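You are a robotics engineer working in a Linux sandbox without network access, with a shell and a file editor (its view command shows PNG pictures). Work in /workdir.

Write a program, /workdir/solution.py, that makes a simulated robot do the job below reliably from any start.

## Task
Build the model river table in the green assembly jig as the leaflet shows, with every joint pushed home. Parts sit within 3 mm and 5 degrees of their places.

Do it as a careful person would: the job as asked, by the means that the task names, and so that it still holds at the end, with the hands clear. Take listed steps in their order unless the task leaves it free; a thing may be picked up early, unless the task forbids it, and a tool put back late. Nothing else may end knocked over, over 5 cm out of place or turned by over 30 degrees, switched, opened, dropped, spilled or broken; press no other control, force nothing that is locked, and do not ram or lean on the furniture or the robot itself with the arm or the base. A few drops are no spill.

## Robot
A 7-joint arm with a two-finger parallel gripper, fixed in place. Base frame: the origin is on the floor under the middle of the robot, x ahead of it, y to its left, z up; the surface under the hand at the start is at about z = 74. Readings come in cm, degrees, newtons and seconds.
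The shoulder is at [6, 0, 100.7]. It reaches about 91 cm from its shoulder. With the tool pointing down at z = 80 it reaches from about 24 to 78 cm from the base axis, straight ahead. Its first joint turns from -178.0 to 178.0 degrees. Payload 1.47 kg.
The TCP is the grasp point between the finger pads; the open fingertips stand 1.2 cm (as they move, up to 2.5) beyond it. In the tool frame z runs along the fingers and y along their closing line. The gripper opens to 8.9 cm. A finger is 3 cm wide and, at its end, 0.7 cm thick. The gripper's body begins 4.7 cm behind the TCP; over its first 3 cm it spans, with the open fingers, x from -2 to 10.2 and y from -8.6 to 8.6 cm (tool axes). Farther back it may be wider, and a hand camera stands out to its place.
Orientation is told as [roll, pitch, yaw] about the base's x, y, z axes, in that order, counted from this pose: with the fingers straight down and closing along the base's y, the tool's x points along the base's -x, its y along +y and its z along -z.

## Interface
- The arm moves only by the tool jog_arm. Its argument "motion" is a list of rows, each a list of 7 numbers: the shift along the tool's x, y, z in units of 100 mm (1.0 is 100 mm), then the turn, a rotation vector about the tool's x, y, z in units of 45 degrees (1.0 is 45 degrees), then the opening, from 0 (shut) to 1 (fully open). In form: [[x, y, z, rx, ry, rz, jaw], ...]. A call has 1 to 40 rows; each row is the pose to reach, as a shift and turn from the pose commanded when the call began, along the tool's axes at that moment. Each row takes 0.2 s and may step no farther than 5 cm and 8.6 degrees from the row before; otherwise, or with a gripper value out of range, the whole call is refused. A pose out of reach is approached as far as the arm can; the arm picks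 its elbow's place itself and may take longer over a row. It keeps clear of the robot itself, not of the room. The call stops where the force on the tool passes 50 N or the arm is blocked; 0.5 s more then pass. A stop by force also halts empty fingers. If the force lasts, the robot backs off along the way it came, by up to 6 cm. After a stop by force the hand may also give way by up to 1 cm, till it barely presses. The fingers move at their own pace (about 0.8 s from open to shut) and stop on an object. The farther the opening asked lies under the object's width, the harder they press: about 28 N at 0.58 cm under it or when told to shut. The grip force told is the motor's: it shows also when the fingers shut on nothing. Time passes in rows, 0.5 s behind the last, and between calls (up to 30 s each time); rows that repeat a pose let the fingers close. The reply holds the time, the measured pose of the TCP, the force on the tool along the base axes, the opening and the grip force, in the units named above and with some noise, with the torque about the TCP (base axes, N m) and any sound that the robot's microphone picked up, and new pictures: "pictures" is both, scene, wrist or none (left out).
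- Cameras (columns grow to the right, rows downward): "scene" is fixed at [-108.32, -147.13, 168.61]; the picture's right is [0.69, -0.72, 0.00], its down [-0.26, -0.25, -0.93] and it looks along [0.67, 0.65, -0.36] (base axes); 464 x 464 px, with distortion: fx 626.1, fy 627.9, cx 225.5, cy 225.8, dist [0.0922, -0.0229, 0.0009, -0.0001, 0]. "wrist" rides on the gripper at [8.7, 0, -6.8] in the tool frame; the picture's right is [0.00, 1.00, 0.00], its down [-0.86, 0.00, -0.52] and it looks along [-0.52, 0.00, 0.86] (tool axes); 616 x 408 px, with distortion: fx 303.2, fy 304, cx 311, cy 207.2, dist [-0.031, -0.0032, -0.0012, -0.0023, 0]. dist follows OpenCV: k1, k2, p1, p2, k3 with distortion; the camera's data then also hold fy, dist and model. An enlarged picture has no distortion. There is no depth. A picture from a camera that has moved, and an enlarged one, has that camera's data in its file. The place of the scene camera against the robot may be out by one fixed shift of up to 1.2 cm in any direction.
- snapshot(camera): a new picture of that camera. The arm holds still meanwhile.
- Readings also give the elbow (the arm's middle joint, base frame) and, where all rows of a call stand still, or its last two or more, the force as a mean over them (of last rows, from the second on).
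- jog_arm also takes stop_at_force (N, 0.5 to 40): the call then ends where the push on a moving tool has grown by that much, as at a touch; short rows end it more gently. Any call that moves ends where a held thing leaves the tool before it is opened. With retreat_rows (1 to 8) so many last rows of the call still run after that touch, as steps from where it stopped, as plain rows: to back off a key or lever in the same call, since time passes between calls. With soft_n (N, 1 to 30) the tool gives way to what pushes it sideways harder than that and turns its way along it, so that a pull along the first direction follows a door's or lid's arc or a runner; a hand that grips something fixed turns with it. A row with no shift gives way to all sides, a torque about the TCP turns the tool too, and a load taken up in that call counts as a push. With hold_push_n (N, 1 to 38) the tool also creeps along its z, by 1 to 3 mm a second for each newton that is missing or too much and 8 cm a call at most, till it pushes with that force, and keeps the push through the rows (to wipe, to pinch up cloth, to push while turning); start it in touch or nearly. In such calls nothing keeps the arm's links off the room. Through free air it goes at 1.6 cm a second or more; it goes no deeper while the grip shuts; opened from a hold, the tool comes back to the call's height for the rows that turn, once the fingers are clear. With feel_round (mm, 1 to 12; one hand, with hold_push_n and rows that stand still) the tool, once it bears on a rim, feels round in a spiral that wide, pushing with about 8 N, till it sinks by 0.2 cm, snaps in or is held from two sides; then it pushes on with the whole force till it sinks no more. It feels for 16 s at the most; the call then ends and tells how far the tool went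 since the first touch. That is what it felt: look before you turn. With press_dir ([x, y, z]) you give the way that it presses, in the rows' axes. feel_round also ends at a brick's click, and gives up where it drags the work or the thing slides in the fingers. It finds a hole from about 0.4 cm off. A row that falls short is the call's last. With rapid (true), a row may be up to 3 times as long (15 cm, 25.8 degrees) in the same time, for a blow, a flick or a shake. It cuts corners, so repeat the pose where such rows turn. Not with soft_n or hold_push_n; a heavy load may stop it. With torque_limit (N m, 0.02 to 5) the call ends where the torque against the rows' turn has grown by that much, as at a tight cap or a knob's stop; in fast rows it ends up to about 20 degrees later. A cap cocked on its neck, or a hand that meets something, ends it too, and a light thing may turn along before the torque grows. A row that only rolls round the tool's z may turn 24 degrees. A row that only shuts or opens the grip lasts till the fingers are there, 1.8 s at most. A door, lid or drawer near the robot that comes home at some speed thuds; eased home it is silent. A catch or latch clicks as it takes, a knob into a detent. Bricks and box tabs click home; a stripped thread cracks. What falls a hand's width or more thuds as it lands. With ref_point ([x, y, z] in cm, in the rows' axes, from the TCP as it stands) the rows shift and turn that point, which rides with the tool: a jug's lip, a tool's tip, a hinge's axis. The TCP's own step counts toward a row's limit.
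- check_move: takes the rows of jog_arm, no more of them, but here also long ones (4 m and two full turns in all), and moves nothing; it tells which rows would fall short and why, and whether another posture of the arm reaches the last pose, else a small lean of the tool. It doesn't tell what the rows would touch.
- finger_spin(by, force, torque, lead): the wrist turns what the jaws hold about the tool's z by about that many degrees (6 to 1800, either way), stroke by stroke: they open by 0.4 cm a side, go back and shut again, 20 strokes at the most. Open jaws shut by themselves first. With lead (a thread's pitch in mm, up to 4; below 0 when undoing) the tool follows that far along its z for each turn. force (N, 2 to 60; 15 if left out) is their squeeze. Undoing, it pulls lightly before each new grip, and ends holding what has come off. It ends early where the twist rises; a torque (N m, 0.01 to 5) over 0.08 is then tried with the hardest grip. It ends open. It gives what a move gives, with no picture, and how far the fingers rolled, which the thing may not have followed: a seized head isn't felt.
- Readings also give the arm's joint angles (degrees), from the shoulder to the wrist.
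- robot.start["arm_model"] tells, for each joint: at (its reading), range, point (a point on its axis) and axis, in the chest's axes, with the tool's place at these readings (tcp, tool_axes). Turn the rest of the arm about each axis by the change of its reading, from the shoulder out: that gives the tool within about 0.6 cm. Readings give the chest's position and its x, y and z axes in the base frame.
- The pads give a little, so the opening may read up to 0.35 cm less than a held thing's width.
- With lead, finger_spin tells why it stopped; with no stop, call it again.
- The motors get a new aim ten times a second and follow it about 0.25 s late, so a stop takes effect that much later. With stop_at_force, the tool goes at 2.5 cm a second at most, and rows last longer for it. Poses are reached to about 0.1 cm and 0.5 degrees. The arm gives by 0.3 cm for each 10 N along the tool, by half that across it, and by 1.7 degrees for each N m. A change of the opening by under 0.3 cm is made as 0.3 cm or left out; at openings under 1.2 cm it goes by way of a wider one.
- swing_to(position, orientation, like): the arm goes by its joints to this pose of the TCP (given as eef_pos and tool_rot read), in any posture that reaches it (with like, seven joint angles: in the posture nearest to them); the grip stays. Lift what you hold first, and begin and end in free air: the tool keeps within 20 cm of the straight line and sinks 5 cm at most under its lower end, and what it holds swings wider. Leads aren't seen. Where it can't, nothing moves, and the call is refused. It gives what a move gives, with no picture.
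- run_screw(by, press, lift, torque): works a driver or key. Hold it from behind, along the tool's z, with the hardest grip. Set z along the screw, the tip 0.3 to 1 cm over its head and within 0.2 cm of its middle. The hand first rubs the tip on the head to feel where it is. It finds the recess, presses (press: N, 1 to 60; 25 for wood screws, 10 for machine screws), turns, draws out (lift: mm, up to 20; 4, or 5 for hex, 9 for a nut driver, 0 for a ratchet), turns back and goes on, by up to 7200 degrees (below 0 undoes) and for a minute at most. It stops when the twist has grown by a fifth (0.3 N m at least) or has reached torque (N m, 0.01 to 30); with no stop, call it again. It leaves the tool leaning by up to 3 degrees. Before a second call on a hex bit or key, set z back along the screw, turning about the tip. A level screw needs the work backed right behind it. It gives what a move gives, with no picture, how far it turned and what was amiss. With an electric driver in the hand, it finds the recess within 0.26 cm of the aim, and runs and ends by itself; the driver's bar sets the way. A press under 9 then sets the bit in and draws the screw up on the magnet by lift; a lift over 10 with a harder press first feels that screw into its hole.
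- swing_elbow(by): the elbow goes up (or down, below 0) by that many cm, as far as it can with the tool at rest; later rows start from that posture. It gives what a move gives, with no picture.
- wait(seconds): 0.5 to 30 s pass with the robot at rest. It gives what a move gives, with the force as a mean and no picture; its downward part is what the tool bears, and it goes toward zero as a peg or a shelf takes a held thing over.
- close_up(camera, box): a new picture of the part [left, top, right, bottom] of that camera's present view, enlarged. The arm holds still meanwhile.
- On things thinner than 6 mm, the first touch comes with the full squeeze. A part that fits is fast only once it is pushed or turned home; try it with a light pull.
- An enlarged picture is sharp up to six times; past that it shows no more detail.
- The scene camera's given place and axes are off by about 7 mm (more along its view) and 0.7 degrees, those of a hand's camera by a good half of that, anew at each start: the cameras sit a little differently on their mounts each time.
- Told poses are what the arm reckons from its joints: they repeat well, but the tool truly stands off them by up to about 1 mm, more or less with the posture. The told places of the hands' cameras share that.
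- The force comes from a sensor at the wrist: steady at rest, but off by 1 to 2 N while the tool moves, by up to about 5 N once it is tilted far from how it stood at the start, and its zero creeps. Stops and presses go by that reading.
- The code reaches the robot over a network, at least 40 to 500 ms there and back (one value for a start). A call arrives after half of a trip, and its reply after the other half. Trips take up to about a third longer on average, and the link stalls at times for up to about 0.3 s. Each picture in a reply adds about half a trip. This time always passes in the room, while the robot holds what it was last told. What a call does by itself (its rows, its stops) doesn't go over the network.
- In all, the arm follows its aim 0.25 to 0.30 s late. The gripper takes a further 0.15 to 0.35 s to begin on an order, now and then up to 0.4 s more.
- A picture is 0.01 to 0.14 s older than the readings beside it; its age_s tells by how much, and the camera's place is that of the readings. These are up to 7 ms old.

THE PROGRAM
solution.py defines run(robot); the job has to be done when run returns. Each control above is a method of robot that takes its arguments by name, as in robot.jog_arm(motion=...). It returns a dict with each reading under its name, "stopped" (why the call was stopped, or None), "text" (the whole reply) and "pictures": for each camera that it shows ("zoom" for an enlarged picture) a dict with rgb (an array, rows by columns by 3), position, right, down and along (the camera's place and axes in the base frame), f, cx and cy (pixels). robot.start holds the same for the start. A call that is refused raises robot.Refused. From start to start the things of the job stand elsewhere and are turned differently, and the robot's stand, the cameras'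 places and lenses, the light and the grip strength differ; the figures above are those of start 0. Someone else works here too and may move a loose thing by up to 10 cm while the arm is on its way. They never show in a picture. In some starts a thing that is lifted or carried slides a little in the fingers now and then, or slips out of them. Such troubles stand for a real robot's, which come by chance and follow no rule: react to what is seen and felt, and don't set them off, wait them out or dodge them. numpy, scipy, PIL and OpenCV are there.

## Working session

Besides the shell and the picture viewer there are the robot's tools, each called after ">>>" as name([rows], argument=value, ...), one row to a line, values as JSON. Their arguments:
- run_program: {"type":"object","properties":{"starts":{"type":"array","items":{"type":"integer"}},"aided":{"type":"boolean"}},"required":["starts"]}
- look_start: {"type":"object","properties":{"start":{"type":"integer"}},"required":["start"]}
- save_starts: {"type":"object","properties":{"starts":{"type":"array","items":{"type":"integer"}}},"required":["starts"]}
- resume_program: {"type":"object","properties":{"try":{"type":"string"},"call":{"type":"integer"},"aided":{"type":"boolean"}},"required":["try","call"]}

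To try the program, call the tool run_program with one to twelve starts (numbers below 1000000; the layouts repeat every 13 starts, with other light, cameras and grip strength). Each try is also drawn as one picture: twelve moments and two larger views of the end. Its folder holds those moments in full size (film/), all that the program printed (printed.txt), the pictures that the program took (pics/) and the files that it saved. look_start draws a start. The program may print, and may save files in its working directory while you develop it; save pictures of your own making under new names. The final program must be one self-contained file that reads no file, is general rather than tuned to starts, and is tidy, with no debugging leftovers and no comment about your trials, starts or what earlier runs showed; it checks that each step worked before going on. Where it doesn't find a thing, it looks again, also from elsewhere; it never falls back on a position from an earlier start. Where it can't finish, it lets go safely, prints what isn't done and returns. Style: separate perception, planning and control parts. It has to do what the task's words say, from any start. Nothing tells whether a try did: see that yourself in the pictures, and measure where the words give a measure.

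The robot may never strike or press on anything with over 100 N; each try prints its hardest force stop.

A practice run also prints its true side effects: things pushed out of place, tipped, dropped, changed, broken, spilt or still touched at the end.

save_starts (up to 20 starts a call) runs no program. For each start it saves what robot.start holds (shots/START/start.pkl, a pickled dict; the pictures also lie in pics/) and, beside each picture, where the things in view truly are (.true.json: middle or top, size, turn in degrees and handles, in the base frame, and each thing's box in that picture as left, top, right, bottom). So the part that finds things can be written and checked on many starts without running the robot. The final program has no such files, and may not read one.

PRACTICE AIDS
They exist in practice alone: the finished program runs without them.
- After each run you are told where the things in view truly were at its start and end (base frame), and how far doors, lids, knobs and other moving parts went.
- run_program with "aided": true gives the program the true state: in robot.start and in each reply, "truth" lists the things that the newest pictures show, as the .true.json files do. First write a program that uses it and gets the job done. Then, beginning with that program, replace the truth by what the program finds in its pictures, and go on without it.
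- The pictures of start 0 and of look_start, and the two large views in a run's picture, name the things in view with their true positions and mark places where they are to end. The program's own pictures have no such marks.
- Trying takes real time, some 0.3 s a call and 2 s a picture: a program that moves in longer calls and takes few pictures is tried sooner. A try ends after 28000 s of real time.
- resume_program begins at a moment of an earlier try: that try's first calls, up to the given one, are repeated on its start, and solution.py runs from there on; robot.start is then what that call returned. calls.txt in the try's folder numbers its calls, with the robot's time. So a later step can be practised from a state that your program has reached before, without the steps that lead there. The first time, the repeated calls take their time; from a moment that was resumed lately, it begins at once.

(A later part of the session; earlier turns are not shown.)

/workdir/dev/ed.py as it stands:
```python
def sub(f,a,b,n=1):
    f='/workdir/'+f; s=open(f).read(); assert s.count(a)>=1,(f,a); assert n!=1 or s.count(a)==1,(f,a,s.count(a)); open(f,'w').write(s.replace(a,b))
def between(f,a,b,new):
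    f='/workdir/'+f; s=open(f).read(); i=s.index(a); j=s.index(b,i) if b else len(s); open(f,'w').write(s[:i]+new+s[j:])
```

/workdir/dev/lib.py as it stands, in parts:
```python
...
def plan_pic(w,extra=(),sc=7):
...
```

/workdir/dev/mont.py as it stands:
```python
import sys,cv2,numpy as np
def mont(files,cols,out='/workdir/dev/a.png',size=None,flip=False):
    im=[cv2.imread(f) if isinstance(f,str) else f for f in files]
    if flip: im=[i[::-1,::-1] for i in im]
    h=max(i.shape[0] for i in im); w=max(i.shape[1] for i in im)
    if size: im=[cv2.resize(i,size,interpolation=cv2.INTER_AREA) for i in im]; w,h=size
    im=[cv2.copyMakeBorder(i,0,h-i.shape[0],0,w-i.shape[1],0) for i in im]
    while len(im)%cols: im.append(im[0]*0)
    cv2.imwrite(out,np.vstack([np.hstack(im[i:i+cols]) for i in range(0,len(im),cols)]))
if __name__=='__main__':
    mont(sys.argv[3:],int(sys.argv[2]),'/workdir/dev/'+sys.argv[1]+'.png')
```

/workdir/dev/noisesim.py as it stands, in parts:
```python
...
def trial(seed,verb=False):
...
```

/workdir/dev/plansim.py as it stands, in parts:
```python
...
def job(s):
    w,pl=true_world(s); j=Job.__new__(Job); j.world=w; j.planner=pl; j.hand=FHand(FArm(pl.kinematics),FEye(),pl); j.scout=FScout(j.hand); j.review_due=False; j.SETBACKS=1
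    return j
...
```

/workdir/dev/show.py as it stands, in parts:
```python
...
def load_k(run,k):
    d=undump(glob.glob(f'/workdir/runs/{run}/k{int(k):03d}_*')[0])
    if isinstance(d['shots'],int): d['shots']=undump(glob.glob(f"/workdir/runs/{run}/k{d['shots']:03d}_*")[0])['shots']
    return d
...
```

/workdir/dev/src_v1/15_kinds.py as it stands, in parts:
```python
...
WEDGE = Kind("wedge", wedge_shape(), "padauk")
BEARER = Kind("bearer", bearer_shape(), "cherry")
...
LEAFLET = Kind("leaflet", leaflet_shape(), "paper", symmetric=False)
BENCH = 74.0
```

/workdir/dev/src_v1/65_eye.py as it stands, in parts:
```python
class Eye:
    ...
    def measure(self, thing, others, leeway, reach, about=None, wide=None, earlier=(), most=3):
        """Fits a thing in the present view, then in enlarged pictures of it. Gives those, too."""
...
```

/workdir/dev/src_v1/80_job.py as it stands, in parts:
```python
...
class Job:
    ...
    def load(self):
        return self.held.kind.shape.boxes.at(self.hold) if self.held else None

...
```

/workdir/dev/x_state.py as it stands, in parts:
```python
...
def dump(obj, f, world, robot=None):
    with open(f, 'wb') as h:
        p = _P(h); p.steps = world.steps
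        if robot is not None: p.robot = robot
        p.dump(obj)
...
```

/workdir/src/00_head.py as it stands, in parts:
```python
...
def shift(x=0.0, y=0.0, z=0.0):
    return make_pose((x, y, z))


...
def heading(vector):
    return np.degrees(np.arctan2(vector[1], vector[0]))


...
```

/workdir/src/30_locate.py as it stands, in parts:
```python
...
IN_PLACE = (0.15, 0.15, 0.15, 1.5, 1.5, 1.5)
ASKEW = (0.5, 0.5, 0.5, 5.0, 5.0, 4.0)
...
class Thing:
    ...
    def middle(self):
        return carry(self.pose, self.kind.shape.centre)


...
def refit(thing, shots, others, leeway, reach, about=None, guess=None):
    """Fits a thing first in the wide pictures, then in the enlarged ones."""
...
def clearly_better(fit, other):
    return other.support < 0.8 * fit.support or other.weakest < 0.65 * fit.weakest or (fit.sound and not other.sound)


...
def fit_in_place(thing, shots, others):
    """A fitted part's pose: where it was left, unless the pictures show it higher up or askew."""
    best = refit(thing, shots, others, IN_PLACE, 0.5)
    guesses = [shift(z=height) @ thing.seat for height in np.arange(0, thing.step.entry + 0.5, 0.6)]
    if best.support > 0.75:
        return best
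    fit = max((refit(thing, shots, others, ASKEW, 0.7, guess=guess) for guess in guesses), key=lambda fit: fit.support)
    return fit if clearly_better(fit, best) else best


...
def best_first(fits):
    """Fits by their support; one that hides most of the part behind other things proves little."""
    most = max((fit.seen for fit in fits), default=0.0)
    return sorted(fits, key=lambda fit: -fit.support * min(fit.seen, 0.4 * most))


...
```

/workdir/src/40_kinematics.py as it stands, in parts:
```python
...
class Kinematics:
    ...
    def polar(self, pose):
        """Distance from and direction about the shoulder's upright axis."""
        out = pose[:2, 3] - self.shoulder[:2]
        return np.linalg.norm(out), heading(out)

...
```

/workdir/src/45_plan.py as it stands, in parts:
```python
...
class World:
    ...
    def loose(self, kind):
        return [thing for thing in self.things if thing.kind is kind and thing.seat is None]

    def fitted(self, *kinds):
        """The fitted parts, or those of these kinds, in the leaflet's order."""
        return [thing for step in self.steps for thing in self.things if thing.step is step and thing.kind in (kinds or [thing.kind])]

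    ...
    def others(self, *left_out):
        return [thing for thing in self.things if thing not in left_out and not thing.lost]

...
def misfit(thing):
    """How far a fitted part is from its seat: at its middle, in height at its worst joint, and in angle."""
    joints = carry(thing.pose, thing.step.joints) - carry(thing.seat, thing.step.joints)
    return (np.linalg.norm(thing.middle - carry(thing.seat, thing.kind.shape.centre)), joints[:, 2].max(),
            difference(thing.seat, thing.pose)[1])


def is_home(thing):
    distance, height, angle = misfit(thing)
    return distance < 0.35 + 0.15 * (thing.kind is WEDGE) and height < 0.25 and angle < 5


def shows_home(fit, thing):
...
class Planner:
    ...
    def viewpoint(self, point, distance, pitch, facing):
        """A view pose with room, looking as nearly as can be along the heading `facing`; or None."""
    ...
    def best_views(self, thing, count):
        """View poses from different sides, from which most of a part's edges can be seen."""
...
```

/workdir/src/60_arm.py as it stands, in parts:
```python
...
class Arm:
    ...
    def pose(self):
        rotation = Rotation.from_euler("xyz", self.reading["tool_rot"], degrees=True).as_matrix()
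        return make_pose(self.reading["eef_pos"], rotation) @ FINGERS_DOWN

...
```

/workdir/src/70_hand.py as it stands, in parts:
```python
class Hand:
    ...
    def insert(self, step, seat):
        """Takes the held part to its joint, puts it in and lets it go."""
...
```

```bash
cd /workdir; grep -v "inspect\|^doubt" runs/036_start22/printed.txt | cut -c1-170 | head -120; grep -v "OK.*\[\] [0-9]*$" dev/n3.txt | cut -c1-250; wc -l dev/n3.txt
```

```text
==== step 10 walnut half t 1359.7
[k1] sight walnut half [ 0.16 -0.13  0.    0.    0.04 -0.11] 0.88 0.82
at grip walnut half 0.0 6.57 True [-0.01 -0.04  0.01  0.2   0.04 -0.09] 0.74 0.55 [ 0.08 -0.02  0.   -0.55 -0.35 -0.17]
shut 4.95 4.97 27.2 [0.2, -0.6, 0.1]
[k2] hold [ 0.06 -0.03 -0.    0.06 -0.05  0.08] 0.92 0.85
DROPPED walnut half at [48.2  25.21 93.09]
Setback: the walnut half slipped out of the fingers.
[c768]
loose river 0.75 0.63 590.25 0.22
[k3] search walnut half 6 [np.float32(0.96)] [0.77 0.77 0.58 0.56 0.42 0.42 0.41 0.38]
[k4] found [47.91 25.44 74.75  0.09  0.22  0.4 ] [-0.  0.  1.] 0.59 0.34
[c822]
pressed 0.15 -0.1 [0.3, -0.3, 0.0]
[c887]
==== step 10 walnut half t 1690.5
[k16] sight walnut half [ 0.01 -0.04  0.07 -0.08 -0.18 -0.04] 0.86 0.81
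at grip walnut half 0.0 6.57 True [ 0.01 -0.01 -0.02  0.09 -0.16  0.17] 0.77 0.66 [ 0.07 -0.01 -0.01 -0.53 -0.26 -0.14]
shut 4.95 4.97 27.4 [0.4, -0.8, 0.8]
[k17] hold [ 0.04  0.03 -0.01  0.02 -0.04  0.3 ] 0.92 0.84
[k18] hold [ 0.01  0.    0.01 -0.01  0.01  0.05] 0.92 0.85
hover (0, 0) [ 0.01  0.01 -0.04  0.02 -0.11  0.12]
down -0.01 [ 0.03  0.01  0.05  0.02 -0.11  0.12] [1.0, -0.3, -0.6]
lean -4.06 [-4.18 -3.95] [0.28 0.3  0.06 0.3  0.06]
[c954]
==== step 11 walnut half t 1805.9
[k22] sight walnut half [ 0.21 -0.07  0.04  0.01  0.05  0.01] 0.89 0.83
at grip walnut half 0.0 6.57 True [ 0.02 -0.01 -0.02 -0.21 -0.05  0.13] 0.85 0.77 [ 0.13 -0.05  0.   -0.59 -0.08 -0.12]
shut 4.95 4.97 27.3 [-0.3, -1.0, 0.5]
[k23] hold [ 0.08  0.02  0.02  0.04 -0.07  0.2 ] 0.86 0.68
DROPPED walnut half at [38.8  14.14 90.52]
Setback: the walnut half slipped out of the fingers.
[c979]
loose river 0.68 0.43 447.25 0.04
[k24] search walnut half 6 [np.float32(0.97)] [0.78 0.74 0.54 0.51 0.44 0.43 0.35 0.35]
[k25] found [37.37 15.25 74.81 -0.09  0.03 40.9 ] [-0. -0.  1.] 0.7 0.44
[c1037]
lean -4.11 [-4.15 -4.08] [0.1  0.38 0.1  0.39 0.06]
[c1094]
==== step 11 walnut half t 2140.3
[k37] sight walnut half [-0.05 -0.05 -0.02  0.08 -0.03 -0.03] 0.87 0.75
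at grip walnut half 1.6 5.97 True [ 0.01 -0.03  0.01  0.02 -0.27 -0.23] 0.76 0.6 [ 0.05 -0.02  0.06 -0.38 -0.45 -0.08]
shut 4.95 4.97 27.1 [0.3, -0.2, 0.4]
[k38] hold [-0.01 -0.02 -0.03  0.03 -0.01  0.04] 0.9 0.82
[k39] hold [-0.06 -0.01 -0.01 -0.02  0.05  0.22] 0.9 0.8
hover (0, 0) [ 0.02  0.04 -0.03 -0.   -0.04 -0.25]
stopped: stopped in row 12: the force on the tool changed by as much as was asked; the commanded pose now lies on the row's line, as far along as the tool got 1.34 0.24 [
down 1.34 [ 0.04 -0.    1.39 -0.   -0.04 -0.23] [0.5, -0.2, -1.4]
[k40] hold [-0.02  0.   -0.07 -0.05  0.18  0.34] 0.77 0.49
[k41] hold [-0.01 -0.01 -0.03 -0.01  0.08 -0.01] 0.8 0.51
hover (0, 0) [ 0.01  0.01  0.06 -0.01 -0.37 -0.08]
stopped: stopped in row 19: the force on the tool changed by as much as was asked; the commanded pose now lies on the row's line, as far along as the tool got 0.13 0.07 [
down 0.07 [ 0.03 -0.03  0.12 -0.01 -0.06  0.02] [0.3, -0.3, 0.0]
lean 0.0 [ 0.31 -1.16] [0.34 0.18 0.22 0.07 0.03]
[c1174]
==== step 12 river t 2279.1
[k45] sight river [-0.04 -0.04  0.06 -0.06 -0.08  0.35] 0.84 0.76
at grip river 0.0 5.86 True [ 0.02  0.02  0.03 -0.09  0.19 -0.07] 0.92 0.72 [ 0.08 -0.02 -0.    0.73  0.21 -0.13]
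shut 4.29 4.26 27.5 [0.4, -0.2, 0.4]
[k46] hold [-0.05 -0.01  0.   -0.07  0.04  0.19] 0.84 0.6
DROPPED river at [52.29  9.44 96.06]
Setback: the river slipped out of the fingers.
[c1203]
[k47] search river 6 [np.float32(0.95)] [0.72 0.72 0.37 0.36 0.33 0.31 0.27 0.24]
[k48] found [ 52.23   9.19  89.87  -0.23   0.26 -33.93] [-0.   -0.01  1.  ] 0.52 0.36
[c1259]
lean 0.0 [-0.4 -0.7] [0.38 0.19 0.14 0.04 0.02]
pressed 2.93 -2.92 [-2.6, -0.3, 6.7]
lean 0.0 [-0.63 -0.35] [0.88 0.6  0.13 0.08 0.06]
[c1368]
==== step 12 river t 2711.8
[k62] sight river [ 0.02  0.03  0.04 -0.28  0.06 -0.01] 0.9 0.78
at grip river 0.0 5.86 True [ 0.03 -0.01 -0.01 -0.11  0.16  0.06] 0.75 0.57 [ 0.03 -0.02  0.01  0.3   0.49  0.09]
shut 4.29 4.26 27.3 [0.0, -0.6, 0.8]
[k63] hold [-0.04 -0.02 -0.01 -0.02  0.03  0.02] 0.84 0.77
[k64] hold [-0.04  0.01  0.01 -0.05  0.04 -0.04] 0.85 0.61
hover (0, 0) [ 0.03  0.   -0.01  0.18  0.04  0.22]
down -0.03 [ 0.01  0.01 -0.03  0.18  0.04  0.03] [0.6, -0.8, -1.3]
[c1420]
[c1551]
The table is built, and every part was seen in its seat.
cpu 287
75 lay 10 FAIL ['foot rail', 'bearer'] [] drags 0 ["the hand can't get at the bearer", "the hand can't get at the bearer", "the hand can't get at the bearer", "the hand can't get at the bearer", "the hand can't get at the bearer", "the hand can't get
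114 lay 10 FAIL ['foot rail', 'bearer'] [] drags 0 ["the hand can't get at the bearer", "the hand can't get at the bearer", "the hand can't get at the bearer", "the hand can't get at the bearer", "the hand can't get at the bearer", "the hand can't ge
68 dev/n3.txt
```

View /workdir/runs/036_start22/film.png

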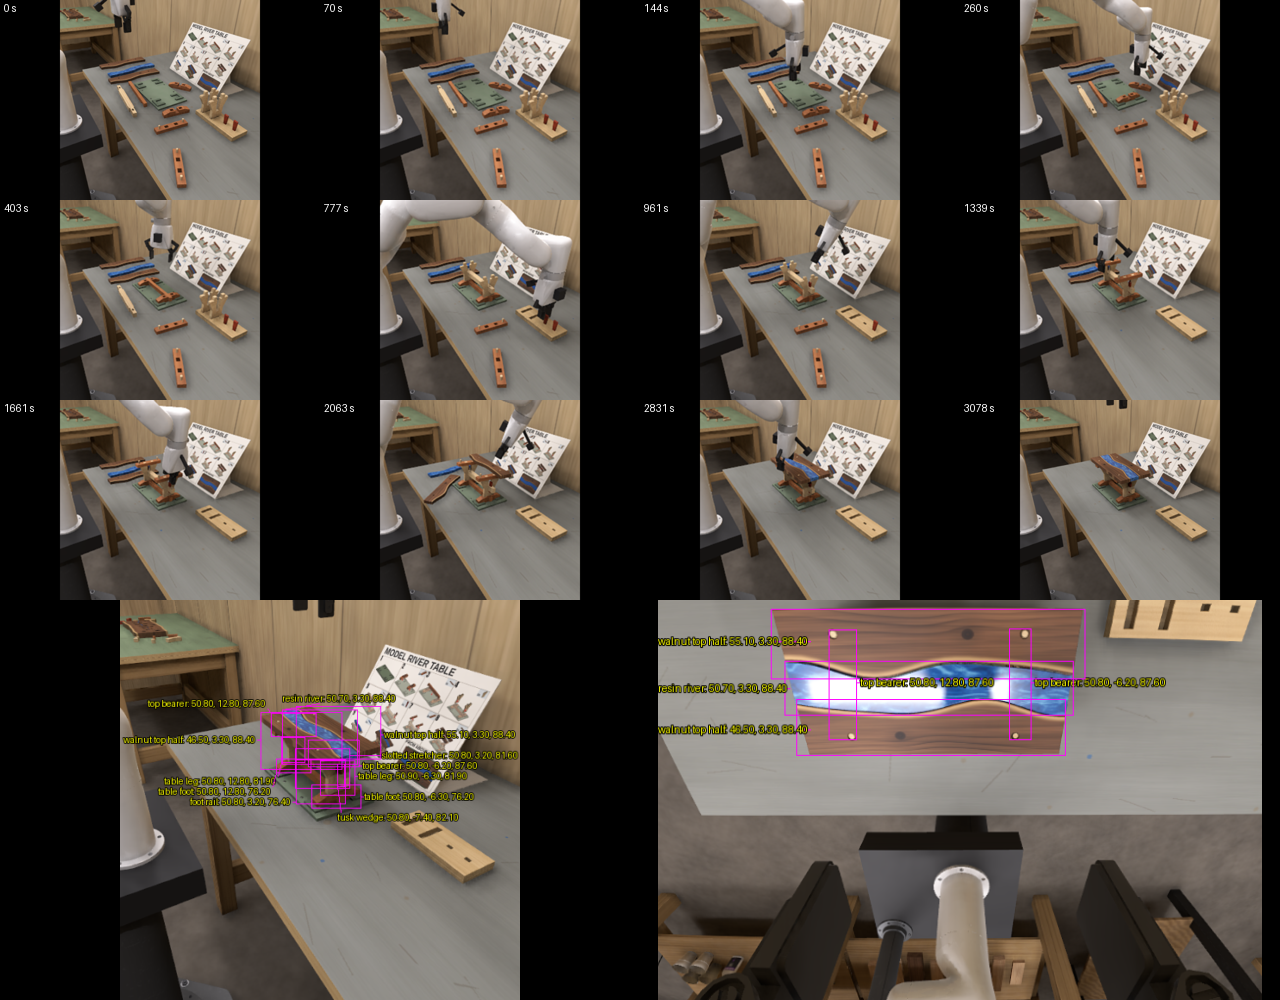

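```bash
cd /workdir && grep -h "^calibration\|^slips" runs/03[0-5]*/printed.txt | cut -c1-260; grep -n -B14 -A6 "pressed 2.93" runs/036_start22/printed.txt | cut -c1-170;  grep -n -B12 -A3 "pressed 0.15" runs/036_start22/printed.txt | cut -c1-170; cat dev/show.py; pgrep -a python
```

```text
slips [0.08 0.11 0.07 0.09 0.05 0.11]
calibration [4, 4, 3, 4, 3, 4, 4, 4] [-0.05  0.61 -0.13  0.16 -0.24 -0.12] [ 47.77  38.21  74.91   0.06   0.   -44.98] [0.   0.   0.01]
slips [0.05 0.08 0.08 0.03 0.04 0.06]
calibration [0, 3, 0, 2, 3, 4, 4, 4] [-0.16 -0.35 -0.96  0.41 -0.14 -0.17] [ 44.19  34.62  74.85  -0.08   0.01 -44.99] [0.   0.   0.01]
slips [0.06 0.11 0.16 0.05 0.07 0.07]
calibration [-0.01 -0.01  0.   -0.07  0.01  0.03] [4, 4, 3, 4, 3, 4, 4, 4] [0.04 0.2  0.35 0.38 0.2  0.15] [ 47.82  31.1   74.91   0.05  -0.11 -44.98] [0.   0.   0.01]
slips [0.09 0.21 0.18 0.09 0.04 0.09]
calibration [-0.01 -0.01  0.02  0.03 -0.06  0.11] [4, 4, 3, 4, 3, 4, 4, 4] [-0.08  0.17  0.26 -0.04  0.37 -0.21] [ 47.69  38.12  74.89  -0.11   0.12 -45.02] [0.   0.   0.01]
slips [0.1  0.21 0.2  0.15 0.08 0.13]
calibration [ 0.01 -0.02  0.43  0.01 -0.01  0.01] [4, 4, 1, 4, 3, 4, 4, 3] [ 0.02 -0.29 -1.44 -0.24  0.11 -0.17] [ 37.2   41.7   74.84  -0.07   0.12 -45.1 ] [0.   0.01 0.01]
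slips [0.14 0.15 0.19 0.12 0.06 0.06]
calibration [-0.01  0.    0.    0.08  0.06 -0.02] [4, 4, 4, 4, 3, 4, 4, 3] [-0.11  0.01 -0.47  0.1  -0.21  0.28] [ 30.11  48.8   74.88   0.06   0.09 -45.05] [0.   0.   0.01]
slips [0.12 0.31 0.2  0.14 0.12 0.1 ]
calibration [-0.01 -0.02  0.    0.01  0.03 -0.04] [4, 4, 3, 4, 3, 4, 4, 4] [-0.13  0.18  0.11  0.34  0.28  0.04] [ 50.67   3.27  74.93   0.05   0.22 -90.02] [0.   0.01 0.01]
99-[k50] inspect foot [-0.09  0.02  0.01  0.68  0.13  0.67] 0.74 0.57 60.4 0.02
100-[k51] inspect foot rail [-0.07  0.14 -0.19  0.98 -0.02  0.17] 0.72 0.42 22.2 0.05
101-[k52] inspect leg [ 0.03 -0.01 -0.01  0.04 -1.27 -0.33] 0.61 0.21 28.8 0.02
102-[k53] inspect leg [-0.1   0.1   0.02 -0.66 -0.49  0.91] 0.61 0.32 20.8 0.03
103-doubt stretcher [-0.03  0.07 -0.09  0.42 -0.31  0.11] 0.92 0.79 9.6 [0.05 0.13 0.14 1.29 0.59 0.62]
104-[k54] inspect stretcher [-0.12 -0.51  3.03 -9.09  0.65  3.48] 0.67 0.18 61.2 0.1
105-doubt wedge [ 0.21 -0.    2.34  0.02  0.47 -0.07] 0.43 0.02 2.5 [0.22 0.25 0.18 4.71 4.25 3.86]
106-[k55] inspect wedge [-0.16  0.07 -0.03 -0.09 -1.12  0.46] 0.66 0.37 19.7 0.04
107-doubt wedge [ 0.31  0.06  2.38 -0.32  0.66  0.07] 0.42 0.03 1.9 [0.22 0.41 0.39 4.86 4.34 3.99]
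108-[k56] inspect wedge [0.02 0.05 0.01 0.04 1.54 2.27] 0.64 0.52 18.8 0.07
109-[k57] inspect bearer [-0.14 -0.   -0.06 -0.54  1.17 -0.13] 0.6 0.32 96.4 0.01
110-[k58] inspect bearer [-0.15  0.03  0.02 -0.71 -1.31 -1.1 ] 0.53 0.28 43.4 0.02
111-[k59] inspect walnut half [-0.11  0.03  0.03 -0.67  0.07  0.16] 0.59 0.38 289.5 0.01
112-[k60] inspect walnut half [-0.14 -0.1   0.03  0.    0.44  0.49] 0.52 0.33 288.0 0.01
113:pressed 2.93 -2.92 [-2.6, -0.3, 6.7]
114-lean 0.0 [-0.63 -0.35] [0.88 0.6  0.13 0.08 0.06]
115-doubt stretcher [ 0.23  0.57  1.06 -0.31 -1.19  0.62] 0.75 0.42 9.2 [0.37 0.2  0.41 4.91 3.56 1.67]
116-[k61] inspect stretcher [-0.12  0.07 -0.1   0.91 -0.53 -0.01] 0.83 0.31 126.4 0.05
117-[c1368]
118-==== step 12 river t 2711.8
119-[k62] sight river [ 0.02  0.03  0.04 -0.28  0.06 -0.01] 0.9 0.78
12-[c822]
13-[k5] inspect foot [ 0.08 -0.03 -0.09 -0.81 -0.63  0.45] 0.65 0.46 52.2 0.03
14-[k6] inspect foot [-0.08  0.01  0.03  0.08  0.03  1.26] 0.59 0.45 111.8 0.01
15-[k7] inspect foot rail [-0.08 -0.02 -0.02 -0.36  0.63 -0.21] 0.7 0.27 203.6 0.02
16-[k8] inspect leg [ 0.03 -0.1  -0.02 -0.   -0.97 -0.55] 0.56 0.37 117.4 0.01
17-[k9] inspect leg [-0.07  0.01  0.04 -0.05 -0.9   1.25] 0.51 0.33 132.2 0.01
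18-[k10] inspect stretcher [-0.11 -0.01 -0.01  0.04  0.5  -0.46] 0.6 0.32 208.4 0.01
19-doubt wedge [-0.05  0.22  0.01  0.86  1.14 -0.39] 0.5 0.14 14.4 [0.05 0.04 0.03 1.1  1.27 1.37]
20-[k11] inspect wedge [-0.24  0.01  0.14  0.83 -1.07  0.96] 0.55 0.27 39.2 0.03
21-[k12] inspect wedge [ 0.01 -0.01  0.06 -0.37  1.42  1.56] 0.59 0.29 23.2 0.03
22-[k13] inspect bearer [-0.07 -0.03 -0.05 -0.09  0.8   0.33] 0.55 0.34 397.2 0.01
23-[k14] inspect bearer [-0.11 -0.    0.01 -0.1   0.07  0.28] 0.46 0.35 258.4 0.01
24:pressed 0.15 -0.1 [0.3, -0.3, 0.0]
25-[k15] inspect wedge [-0.19 -0.02  0.02  0.9  -0.97  0.81] 0.65 0.58 14.7 0.03
26-[c887]
27-==== step 10 walnut half t 1690.5
# show.py RUN COLS k[:i,j]... [-n no overlay] [-w wide only]
from lib import *
def load_k(run,k):
    d=undump(glob.glob(f'/workdir/runs/{run}/k{int(k):03d}_*')[0])
    if isinstance(d['shots'],int): d['shots']=undump(glob.glob(f"/workdir/runs/{run}/k{d['shots']:03d}_*")[0])['shots']
    return d
if __name__=='__main__':
    run,cols=sys.argv[1],int(sys.argv[2]); ims=[]
    for a in sys.argv[3:]:
        if a[0]=='-': continue
        k,_,idx=a.partition(':'); d=load_k(run,k); t=d['thing']
        shots=[d['shots'][int(i)] for i in idx.split(',')] if idx else [s for s in d['shots'] if not('-w' in sys.argv and s.enlarged)]
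        for s in shots: ims.append(draw(s,[] if '-n' in sys.argv else [(t.kind.shape,d['pose'])],occluding(d['world'].others(t),t)))
    mont(ims,cols)
```

```bash
cd /workdir/dev && kill 9562; python3 show.py 036_start22 3 14 -w; cp a.png b.png; python3 show.py 036_start22 3 54 -w
```

```text
(no output)
```

View /workdir/dev/b.png

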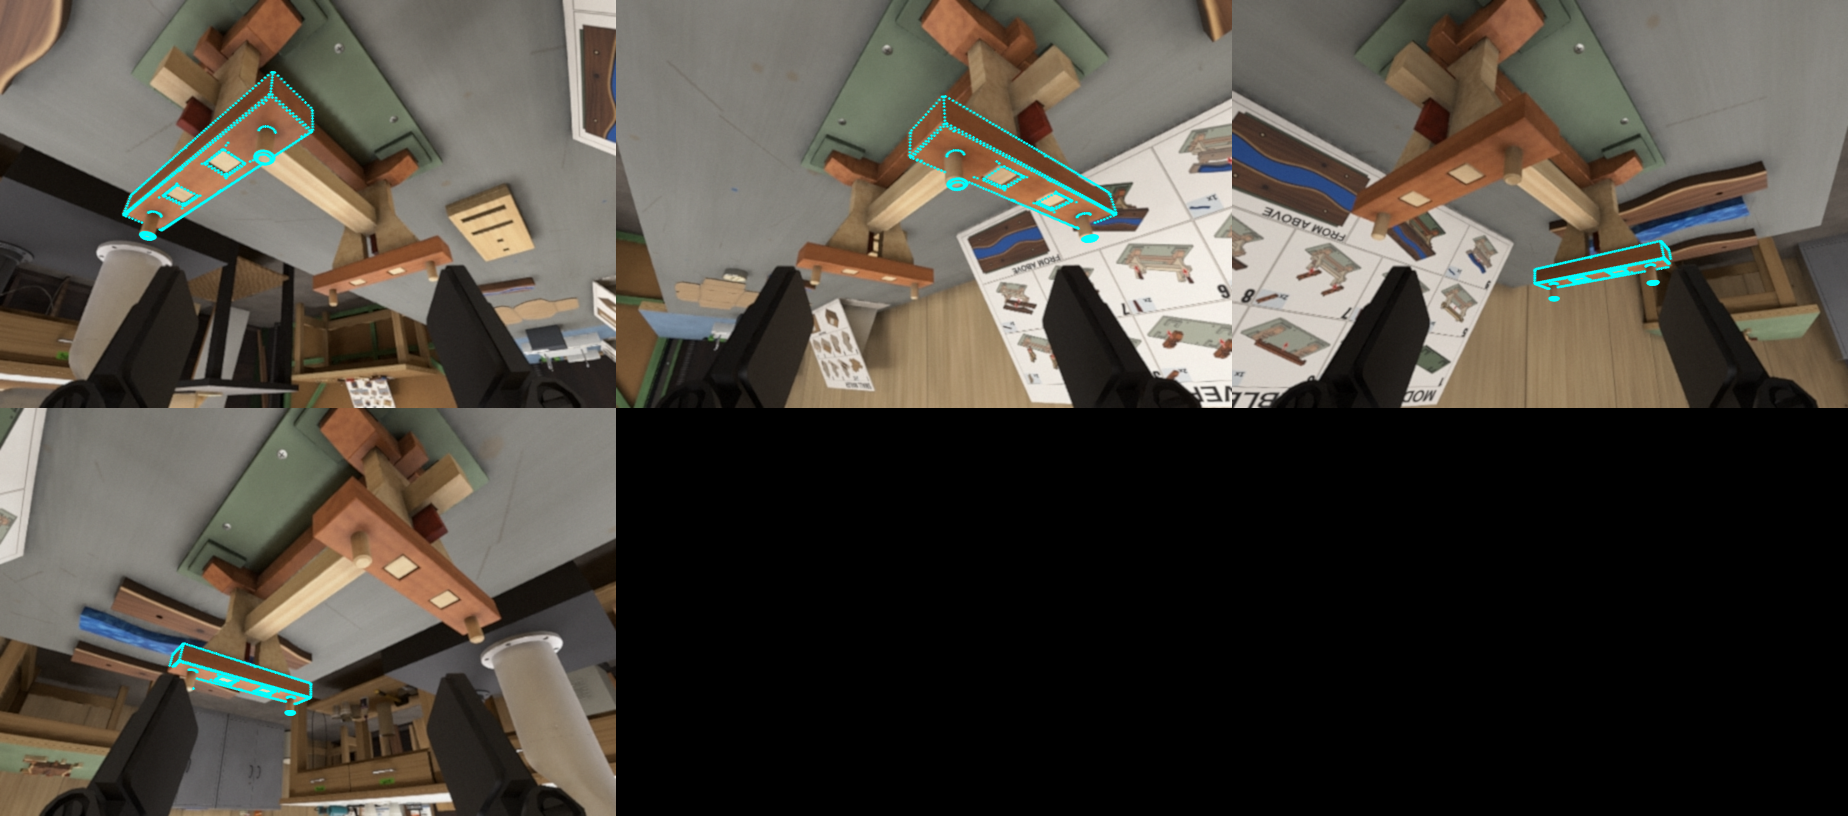

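View /workdir/dev/a.png

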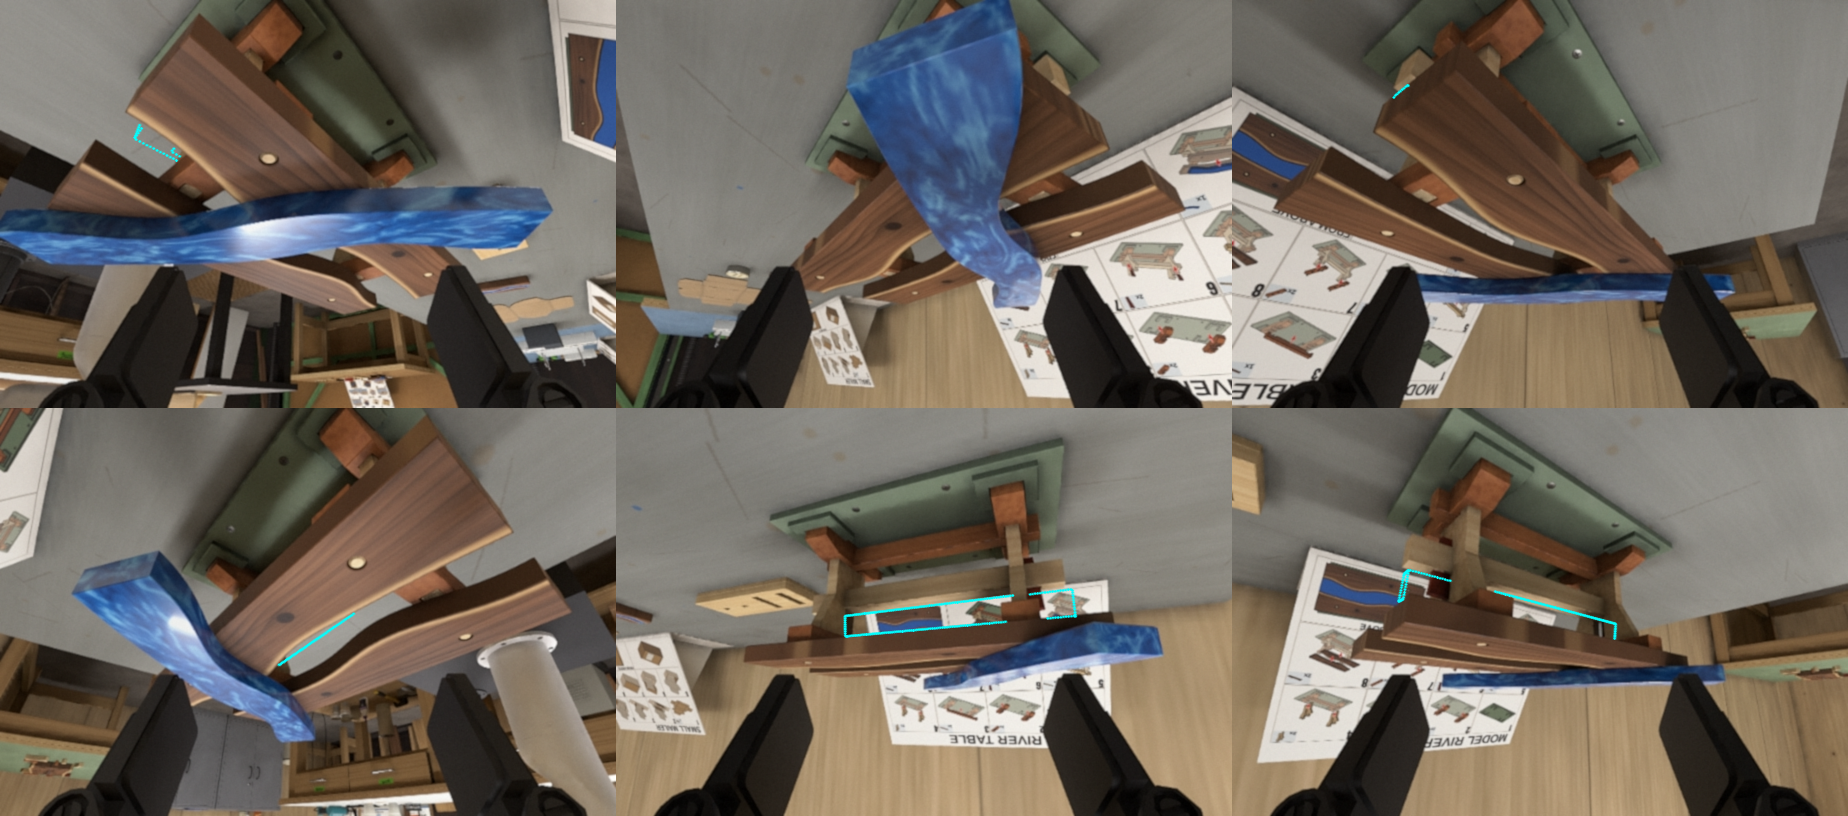

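```bash
cd /workdir/dev && cat > t52.py <<'E'
from lib import *
from show import load_k
out=[]
for run in sys.argv[2:]:
    for f in sorted(glob.glob(f'/workdir/runs/{run}/k*_inspect_*')):
        k=int(os.path.basename(f)[1:4]); d=load_k(run,k); t=d['thing']; w=d['world']; shots=d['shots']; others=w.others(t)
        best=refit(t,shots,others,IN_PLACE,0.5); alts=[]
        if best.support<=0.75:
            alts=[refit(t,shots,others,ASKEW,0.7,guess=shift(z=h)@t.seat) for h in np.arange(0,t.step.entry+.5,.6)]
        def rec(x): return (x.support,x.weakest,x.seen,x.spread[:3].max(),*misfit(Thing(t.kind,x.pose,t.step,t.seat)))
        out.append((run,k,t.kind.name,len(w.fitted()),rec(best),[rec(a) for a in alts],misfit(t)))
        pickle.dump(out,open(sys.argv[1],'wb'))
E
export OMP_NUM_THREADS=1 OPENBLAS_NUM_THREADS=1; (timeout 500 python3 t52.py i1.pkl 036_start22 035_start22 033_start18 &) ; timeout 500 python3 t52.py i2.pkl 035_start21 033_start19 034_start16; sleep 5
```

```text
(no output)
```

```bash
cd /workdir/dev && cat > t53.py <<'E'
import pickle,numpy as np
np.set_printoptions(precision=2,suppress=True,linewidth=200)
o=pickle.load(open('i1.pkl','rb'))+pickle.load(open('i2.pkl','rb')); print(len(o))
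sound=lambda r:r[0]>.45 and r[1]>.16
for run,k,name,n,b,alts,m in o:
    b=np.array(b)
    if alts:
        a=np.array(max(alts,key=lambda r:r[0]))
        cb=b[0]<.8*a[0] or b[1]<.65*a[1] or (sound(a) and not sound(b))
        if cb or not sound(b): print(run,k,name,n,'CB' if cb else '  ',b,a,np.array(m))
B=np.array([r[4] for r in o]); print(np.percentile(B,[0,1,5,50,95,99,100],axis=0))
E
python3 t53.py
```

```text
364
036_start22 11 wedge 10 CB [ 0.39  0.18 42.9   0.02  0.23  0.17  2.08] [ 0.55  0.27 39.2   0.03  0.28  0.15  1.66] [ 0.18 -0.01  1.71]
036_start22 33 wedge 11    [ 0.53  0.15 33.8   0.03  0.16 -0.    2.16] [ 0.54  0.14 30.8   0.03  0.22 -0.02  1.93] [0.06 0.07 2.14]
036_start22 54 stretcher 12 CB [  0.56   0.12 175.     0.04   0.45  -0.05   1.85] [ 0.67  0.18 61.2   0.1   3.07  3.2   9.75] [0.16 0.02 1.21]
036_start22 61 stretcher 12 CB [  0.1    0.02 159.2    0.07   2.95   3.2    9.16] [  0.83   0.31 126.4    0.05   0.17  -0.02   1.05] [3.07 3.2  9.75]
036_start22 68 foot rail 13 CB [ 0.54  0.16 61.    0.03  0.39 -0.36  0.92] [ 0.58  0.27 52.8   0.04  0.14  0.21  1.74] [ 0.24 -0.18  1.  ]
036_start22 72 wedge 13 CB [ 0.57  0.22 26.5   0.03  0.13 -0.06  1.55] [ 0.58  0.34 26.9   0.03  0.37  0.05  2.26] [ 0.18 -0.02  1.22]
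036_start22 74 bearer 13 CB [  0.54   0.39 108.8    0.03   0.05  -0.01   0.34] [ 0.79  0.51 25.8   0.04  0.02  0.01  0.56] [ 0.15 -0.04  1.3 ]
035_start22 35 wedge 7 CB [ 0.48  0.31 24.3   0.04  0.22  0.16  1.84] [ 0.67  0.32 23.9   0.05  0.14  0.08  3.56] [0.4  0.4  1.85]
035_start22 42 wedge 7 CB [ 0.47  0.15 31.2   0.04  0.14  0.08  2.66] [ 0.57  0.38 32.2   0.03  0.18  0.08  1.95] [0.14 0.08 3.56]
035_start22 46 wedge 8 CB [ 0.33  0.06 26.6   0.09  0.72  0.72  0.83] [ 0.55  0.2  23.5   0.05  0.16 -0.02  1.26] [0.66 0.65 0.81]
035_start22 54 wedge 8 CB [ 0.44  0.23 28.4   0.03  0.07  0.07  2.03] [ 0.49  0.24 30.2   0.03  0.06  0.07  2.52] [ 0.16 -0.02  1.26]
033_start18 60 wedge 8 CB [ 0.53  0.42 23.6   0.04  0.18  0.14  1.8 ] [ 0.74  0.47 22.9   0.05  0.11  0.03  2.61] [0.55 0.55 1.24]
033_start18 112 wedge 13 CB [ 0.58  0.21 24.4   0.05  0.16 -0.08  1.07] [ 0.84  0.75 24.6   0.03  0.17 -0.12  1.51] [ 0.12 -0.06  1.16]
035_start21 37 wedge 7 CB [ 0.54  0.39 23.6   0.04  0.08  0.04  0.56] [ 0.71  0.46 23.3   0.05  0.15 -0.04  2.92] [0.54 0.53 0.46]
035_start21 49 wedge 8 CB [ 0.43  0.16 23.6   0.05  0.07  0.07  1.34] [ 0.63  0.29 22.2   0.05  0.19 -0.16  0.89] [0.49 0.49 0.82]
033_start19 58 wedge 8 CB [ 0.62  0.29 29.3   0.03  0.24  0.11  2.12] [ 0.68  0.46 30.    0.02  0.21  0.09  2.53] [0.15 0.05 2.29]
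034_start16 40 wedge 8 CB [ 0.32  0.09 24.4   0.09  0.43  0.41  0.75] [ 0.66  0.42 22.3   0.05  0.16 -0.05  2.69] [0.59 0.57 0.7 ]
[[  0.1    0.02  10.2    0.01   0.02  -0.36   0.06]
 [  0.42   0.14  15.33   0.01   0.03  -0.15   0.1 ]
 [  0.5    0.22  22.45   0.01   0.04  -0.08   0.16]
 [  0.67   0.47 121.1    0.01   0.1   -0.     0.67]
 [  0.9    0.76 382.27   0.04   0.24   0.11   2.03]
 [  0.95   0.8  531.15   0.07   0.54   0.54   2.48]
 [  0.97   0.84 561.25   0.09   2.95   3.2    9.16]]
```

```bash
cd /workdir && python3 - <<'E'
import sys; sys.path.insert(0,'dev')
from ed import *
sub('src/30_locate.py','''    best = refit(thing, shots, others, IN_PLACE, 0.5)
    guesses = [shift(z=height) @ thing.seat for height in np.arange(0, thing.step.entry + 0.5, 0.6)]
    if best.support > 0.75:
        return best
    fit = max((refit(thing, shots, others, ASKEW, 0.7, guess=guess) for guess in guesses), key=lambda fit: fit.support)
    return fit if clearly_better(fit, best) else best
''','''    best = refit(thing, shots, others, IN_PLACE, 0.5)
    if best.support > 0.75:
        return best
    guesses = [shift(z=height) @ thing.seat for height in np.arange(0, thing.step.entry + 0.5, 0.6)]
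    fit = best_first([refit(thing, shots, others, ASKEW, 0.7, guess=guess) for guess in guesses])[0]
    return fit if clearly_better(fit, best) and fit.support * fit.seen > 0.8 * best.support * best.seen else best
''')
sub('src/45_plan.py','''def is_home(thing):
    distance, height, angle = misfit(thing)
    return distance < 0.35 + 0.15 * (thing.kind is WEDGE) and height < 0.25 and angle < 5
''','''def is_home(thing):
    """Whether a part is all the way down in its joint; the joint then holds it sideways more closely than the pictures measure."""
    distance, height, angle = misfit(thing)
    return distance < 0.55 and height < 0.25 and angle < 5
''')
E
cd dev; cat > t54.py <<'E'
from noisesim import *
ims=[]
for s in (75,114):
    j=trial(s); ims.append(plan_pic(j.world))
    t=j.world.loose(BEARER)[0]; print(t.middle, j.planner.kinematics.polar(t.pose),heading(t.pose[:3,0]))
mont(ims,2)
E
python3 t54.py | cut -c1-200
```

```text
75 lay 10 FAIL ['foot rail', 'bearer'] [] drags 0 ["the hand can't get at the bearer", "the hand can't get at the bearer", "the hand can't get at the bearer", "the hand can't get at the bearer", "the 
[89.502 27.615 75.55 ] (np.float64(87.94960603169922), np.float64(18.299417193660332)) 121.2818929244874
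114 lay 10 FAIL ['foot rail', 'bearer'] [] drags 0 ["the hand can't get at the bearer", "the hand can't get at the bearer", "the hand can't get at the bearer", "the hand can't get at the bearer", "the
[88.473 29.566 75.55 ] (np.float64(87.61228467839771), np.float64(19.722210928057052)) 125.45955048164944
```

View /workdir/dev/a.png

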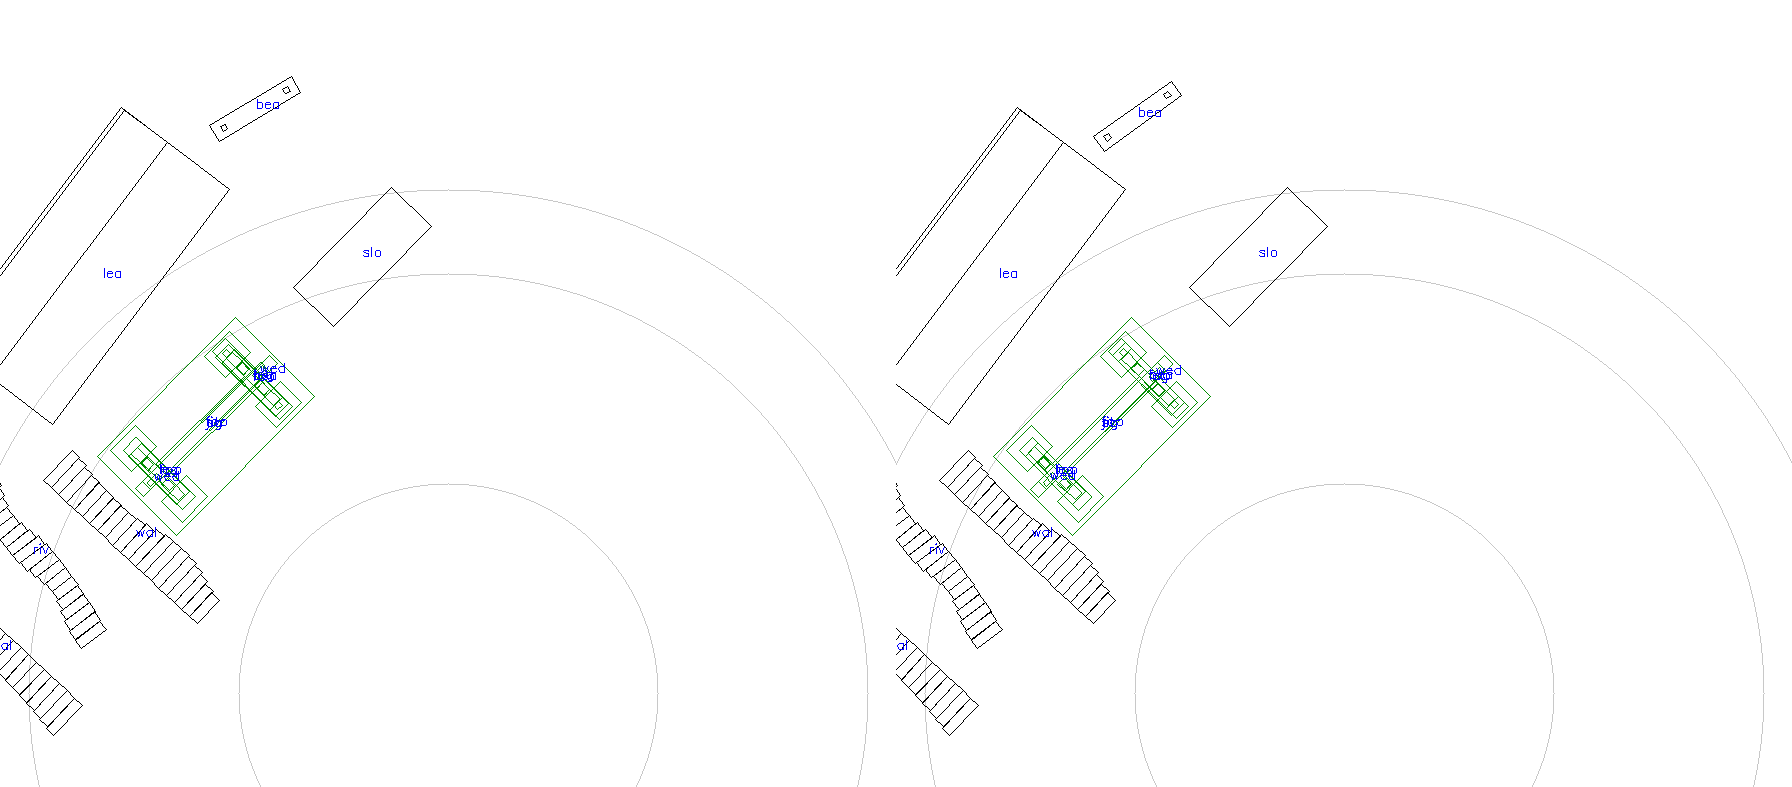

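```bash
cd /workdir/dev && cat > t55.py <<'E'
from plansim import *
for s in range(13):
    j=job(s); w=j.world; pl=j.planner; out=[]
    for t in w.things:
        r,az=pl.kinematics.polar(shift(*t.middle))
        if r>66 and t.kind is not LEAFLET:
            point=np.r_[t.middle[:2],BENCH+2]
            views = ((60, 0), (110, 22), (170, -5), (240, 5), (290, -5), (360, -10))
            ps=[pl.viewpoint(point,35,p,az+a) for a,p in views]
            out.append(f"{t.kind.name[:4]} r{r:.0f} v{sum(p is not None for p in ps)} b{len(pl.best_views(t,3))}")
    print(s,out)
E
python3 t55.py; grep -A8 "not where it was" ../runs/0[23]*/printed.txt | grep "search\|found\|Setb" | cut -c1-200
```

```text
0 ['waln r69 v4 b3']
1 []
2 ['waln r69 v4 b3', 'slot r68 v5 b3', 'leg r66 v5 b3', 'wedg r69 v4 b3', 'wedg r72 v4 b3']
3 ['bear r79 v2 b2', 'slot r68 v5 b3', 'leg r67 v5 b3', 'wedg r70 v4 b3', 'wedg r73 v3 b3']
4 ['slot r69 v4 b3', 'bear r77 v3 b2', 'bear r68 v5 b3', 'waln r84 v1 b2', 'leg r66 v5 b3', 'leg r68 v5 b3', 'wedg r71 v4 b3', 'wedg r73 v3 b3']
5 ['waln r72 v4 b2', 'slot r72 v4 b3', 'rive r68 v5 b3', 'foot r86 v0 b2', 'leg r69 v4 b3', 'leg r71 v4 b3', 'wedg r73 v3 b2', 'wedg r75 v3 b2']
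6 ['waln r67 v5 b3', 'slot r67 v5 b3', 'wedg r69 v4 b3', 'wedg r71 v4 b3']
7 ['bear r68 v5 b3', 'wedg r66 v5 b3', 'wedg r69 v4 b3']
8 ['waln r75 v3 b3', 'rive r69 v5 b3', 'wedg r66 v5 b3', 'wedg r68 v5 b3']
9 []
10 ['bear r78 v3 b2', 'bear r84 v1 b2', 'wedg r68 v5 b3']
11 []
12 ['foot r76 v3 b2']
../runs/024_start1/printed.txt:Setback: the foot rail is not where it was.
../runs/024_start1/printed.txt:Setback: the foot rail is not where it was.
../runs/024_start1/printed.txt:Setback: the foot rail is not where it was.
../runs/024_start1/printed.txt:Setback: the foot rail is not where it was.
../runs/024_start1/printed.txt:Setback: the foot rail is not where it was.
../runs/024_start1/printed.txt:Setback: the foot rail is not where it was.
../runs/024_start2/printed.txt:Setback: the foot rail is not where it was.
../runs/024_start2/printed.txt:Setback: the foot rail is not where it was.
../runs/025_start1/printed.txt:Setback: the foot is not where it was.
../runs/025_start1/printed.txt-[k2] search 6 [np.float32(0.95)] [0.83 0.83 0.83 0.83 0.57 0.55 0.54 0.49]
../runs/025_start1/printed.txt-[k3] found [  32.03  -17.35   75.3    -0.01    0.   -179.97] [ 0. -0.  1.] 0.92 0.9
../runs/027_start7/printed.txt:Setback: the stretcher is not where it was.
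../runs/027_start7/printed.txt-[k12] search stretcher 6 [np.float32(0.94)] [0.74 0.74 0.72 0.71 0.71 0.4  0.39 0.17]
../runs/027_start7/printed.txt-[k13] found [ 36.64 -19.56  75.03  -0.03   0.05  97.15] [-0.  0.  1.] 0.89 0.55
../runs/033_start16/printed.txt:Setback: the leg is not where it was.
../runs/033_start16/printed.txt-[k29] search leg 6 [np.float32(0.96)] [0.76 0.53 0.27 0.13 0.13 0.11 0.11 0.11]
../runs/033_start16/printed.txt-[k30] found [ 57.97  37.87  75.35 -39.83  91.49 -89.59] [-0.15 -0.99  0.06] 0.8 0.68
../runs/033_start16/printed.txt:Setback: the leg is not where it was.
../runs/033_start16/printed.txt-[k32] search leg 6 [np.float32(0.96)] [0.75 0.51 0.36 0.27 0.21 0.14 0.13 0.13]
../runs/033_start16/printed.txt-[k33] found [58.07 37.67 75.36 81.94 37.15 51.4 ] [0.14 0.99 0.07] 0.74 0.61
../runs/033_start16/printed.txt:Setback: the leg is not where it was.
../runs/033_start18/printed.txt:Setback: the bearer is not where it was.
../runs/033_start18/printed.txt-[k74] search bearer 6 [np.float32(0.85)] [0.77 0.77 0.77 0.77 0.77 0.76 0.23]
../runs/033_start18/printed.txt-[k75] found [ 71.52  -4.3   75.52  -0.04   0.12 150.86] [-0.  0.  1.] 0.62 0.5
```

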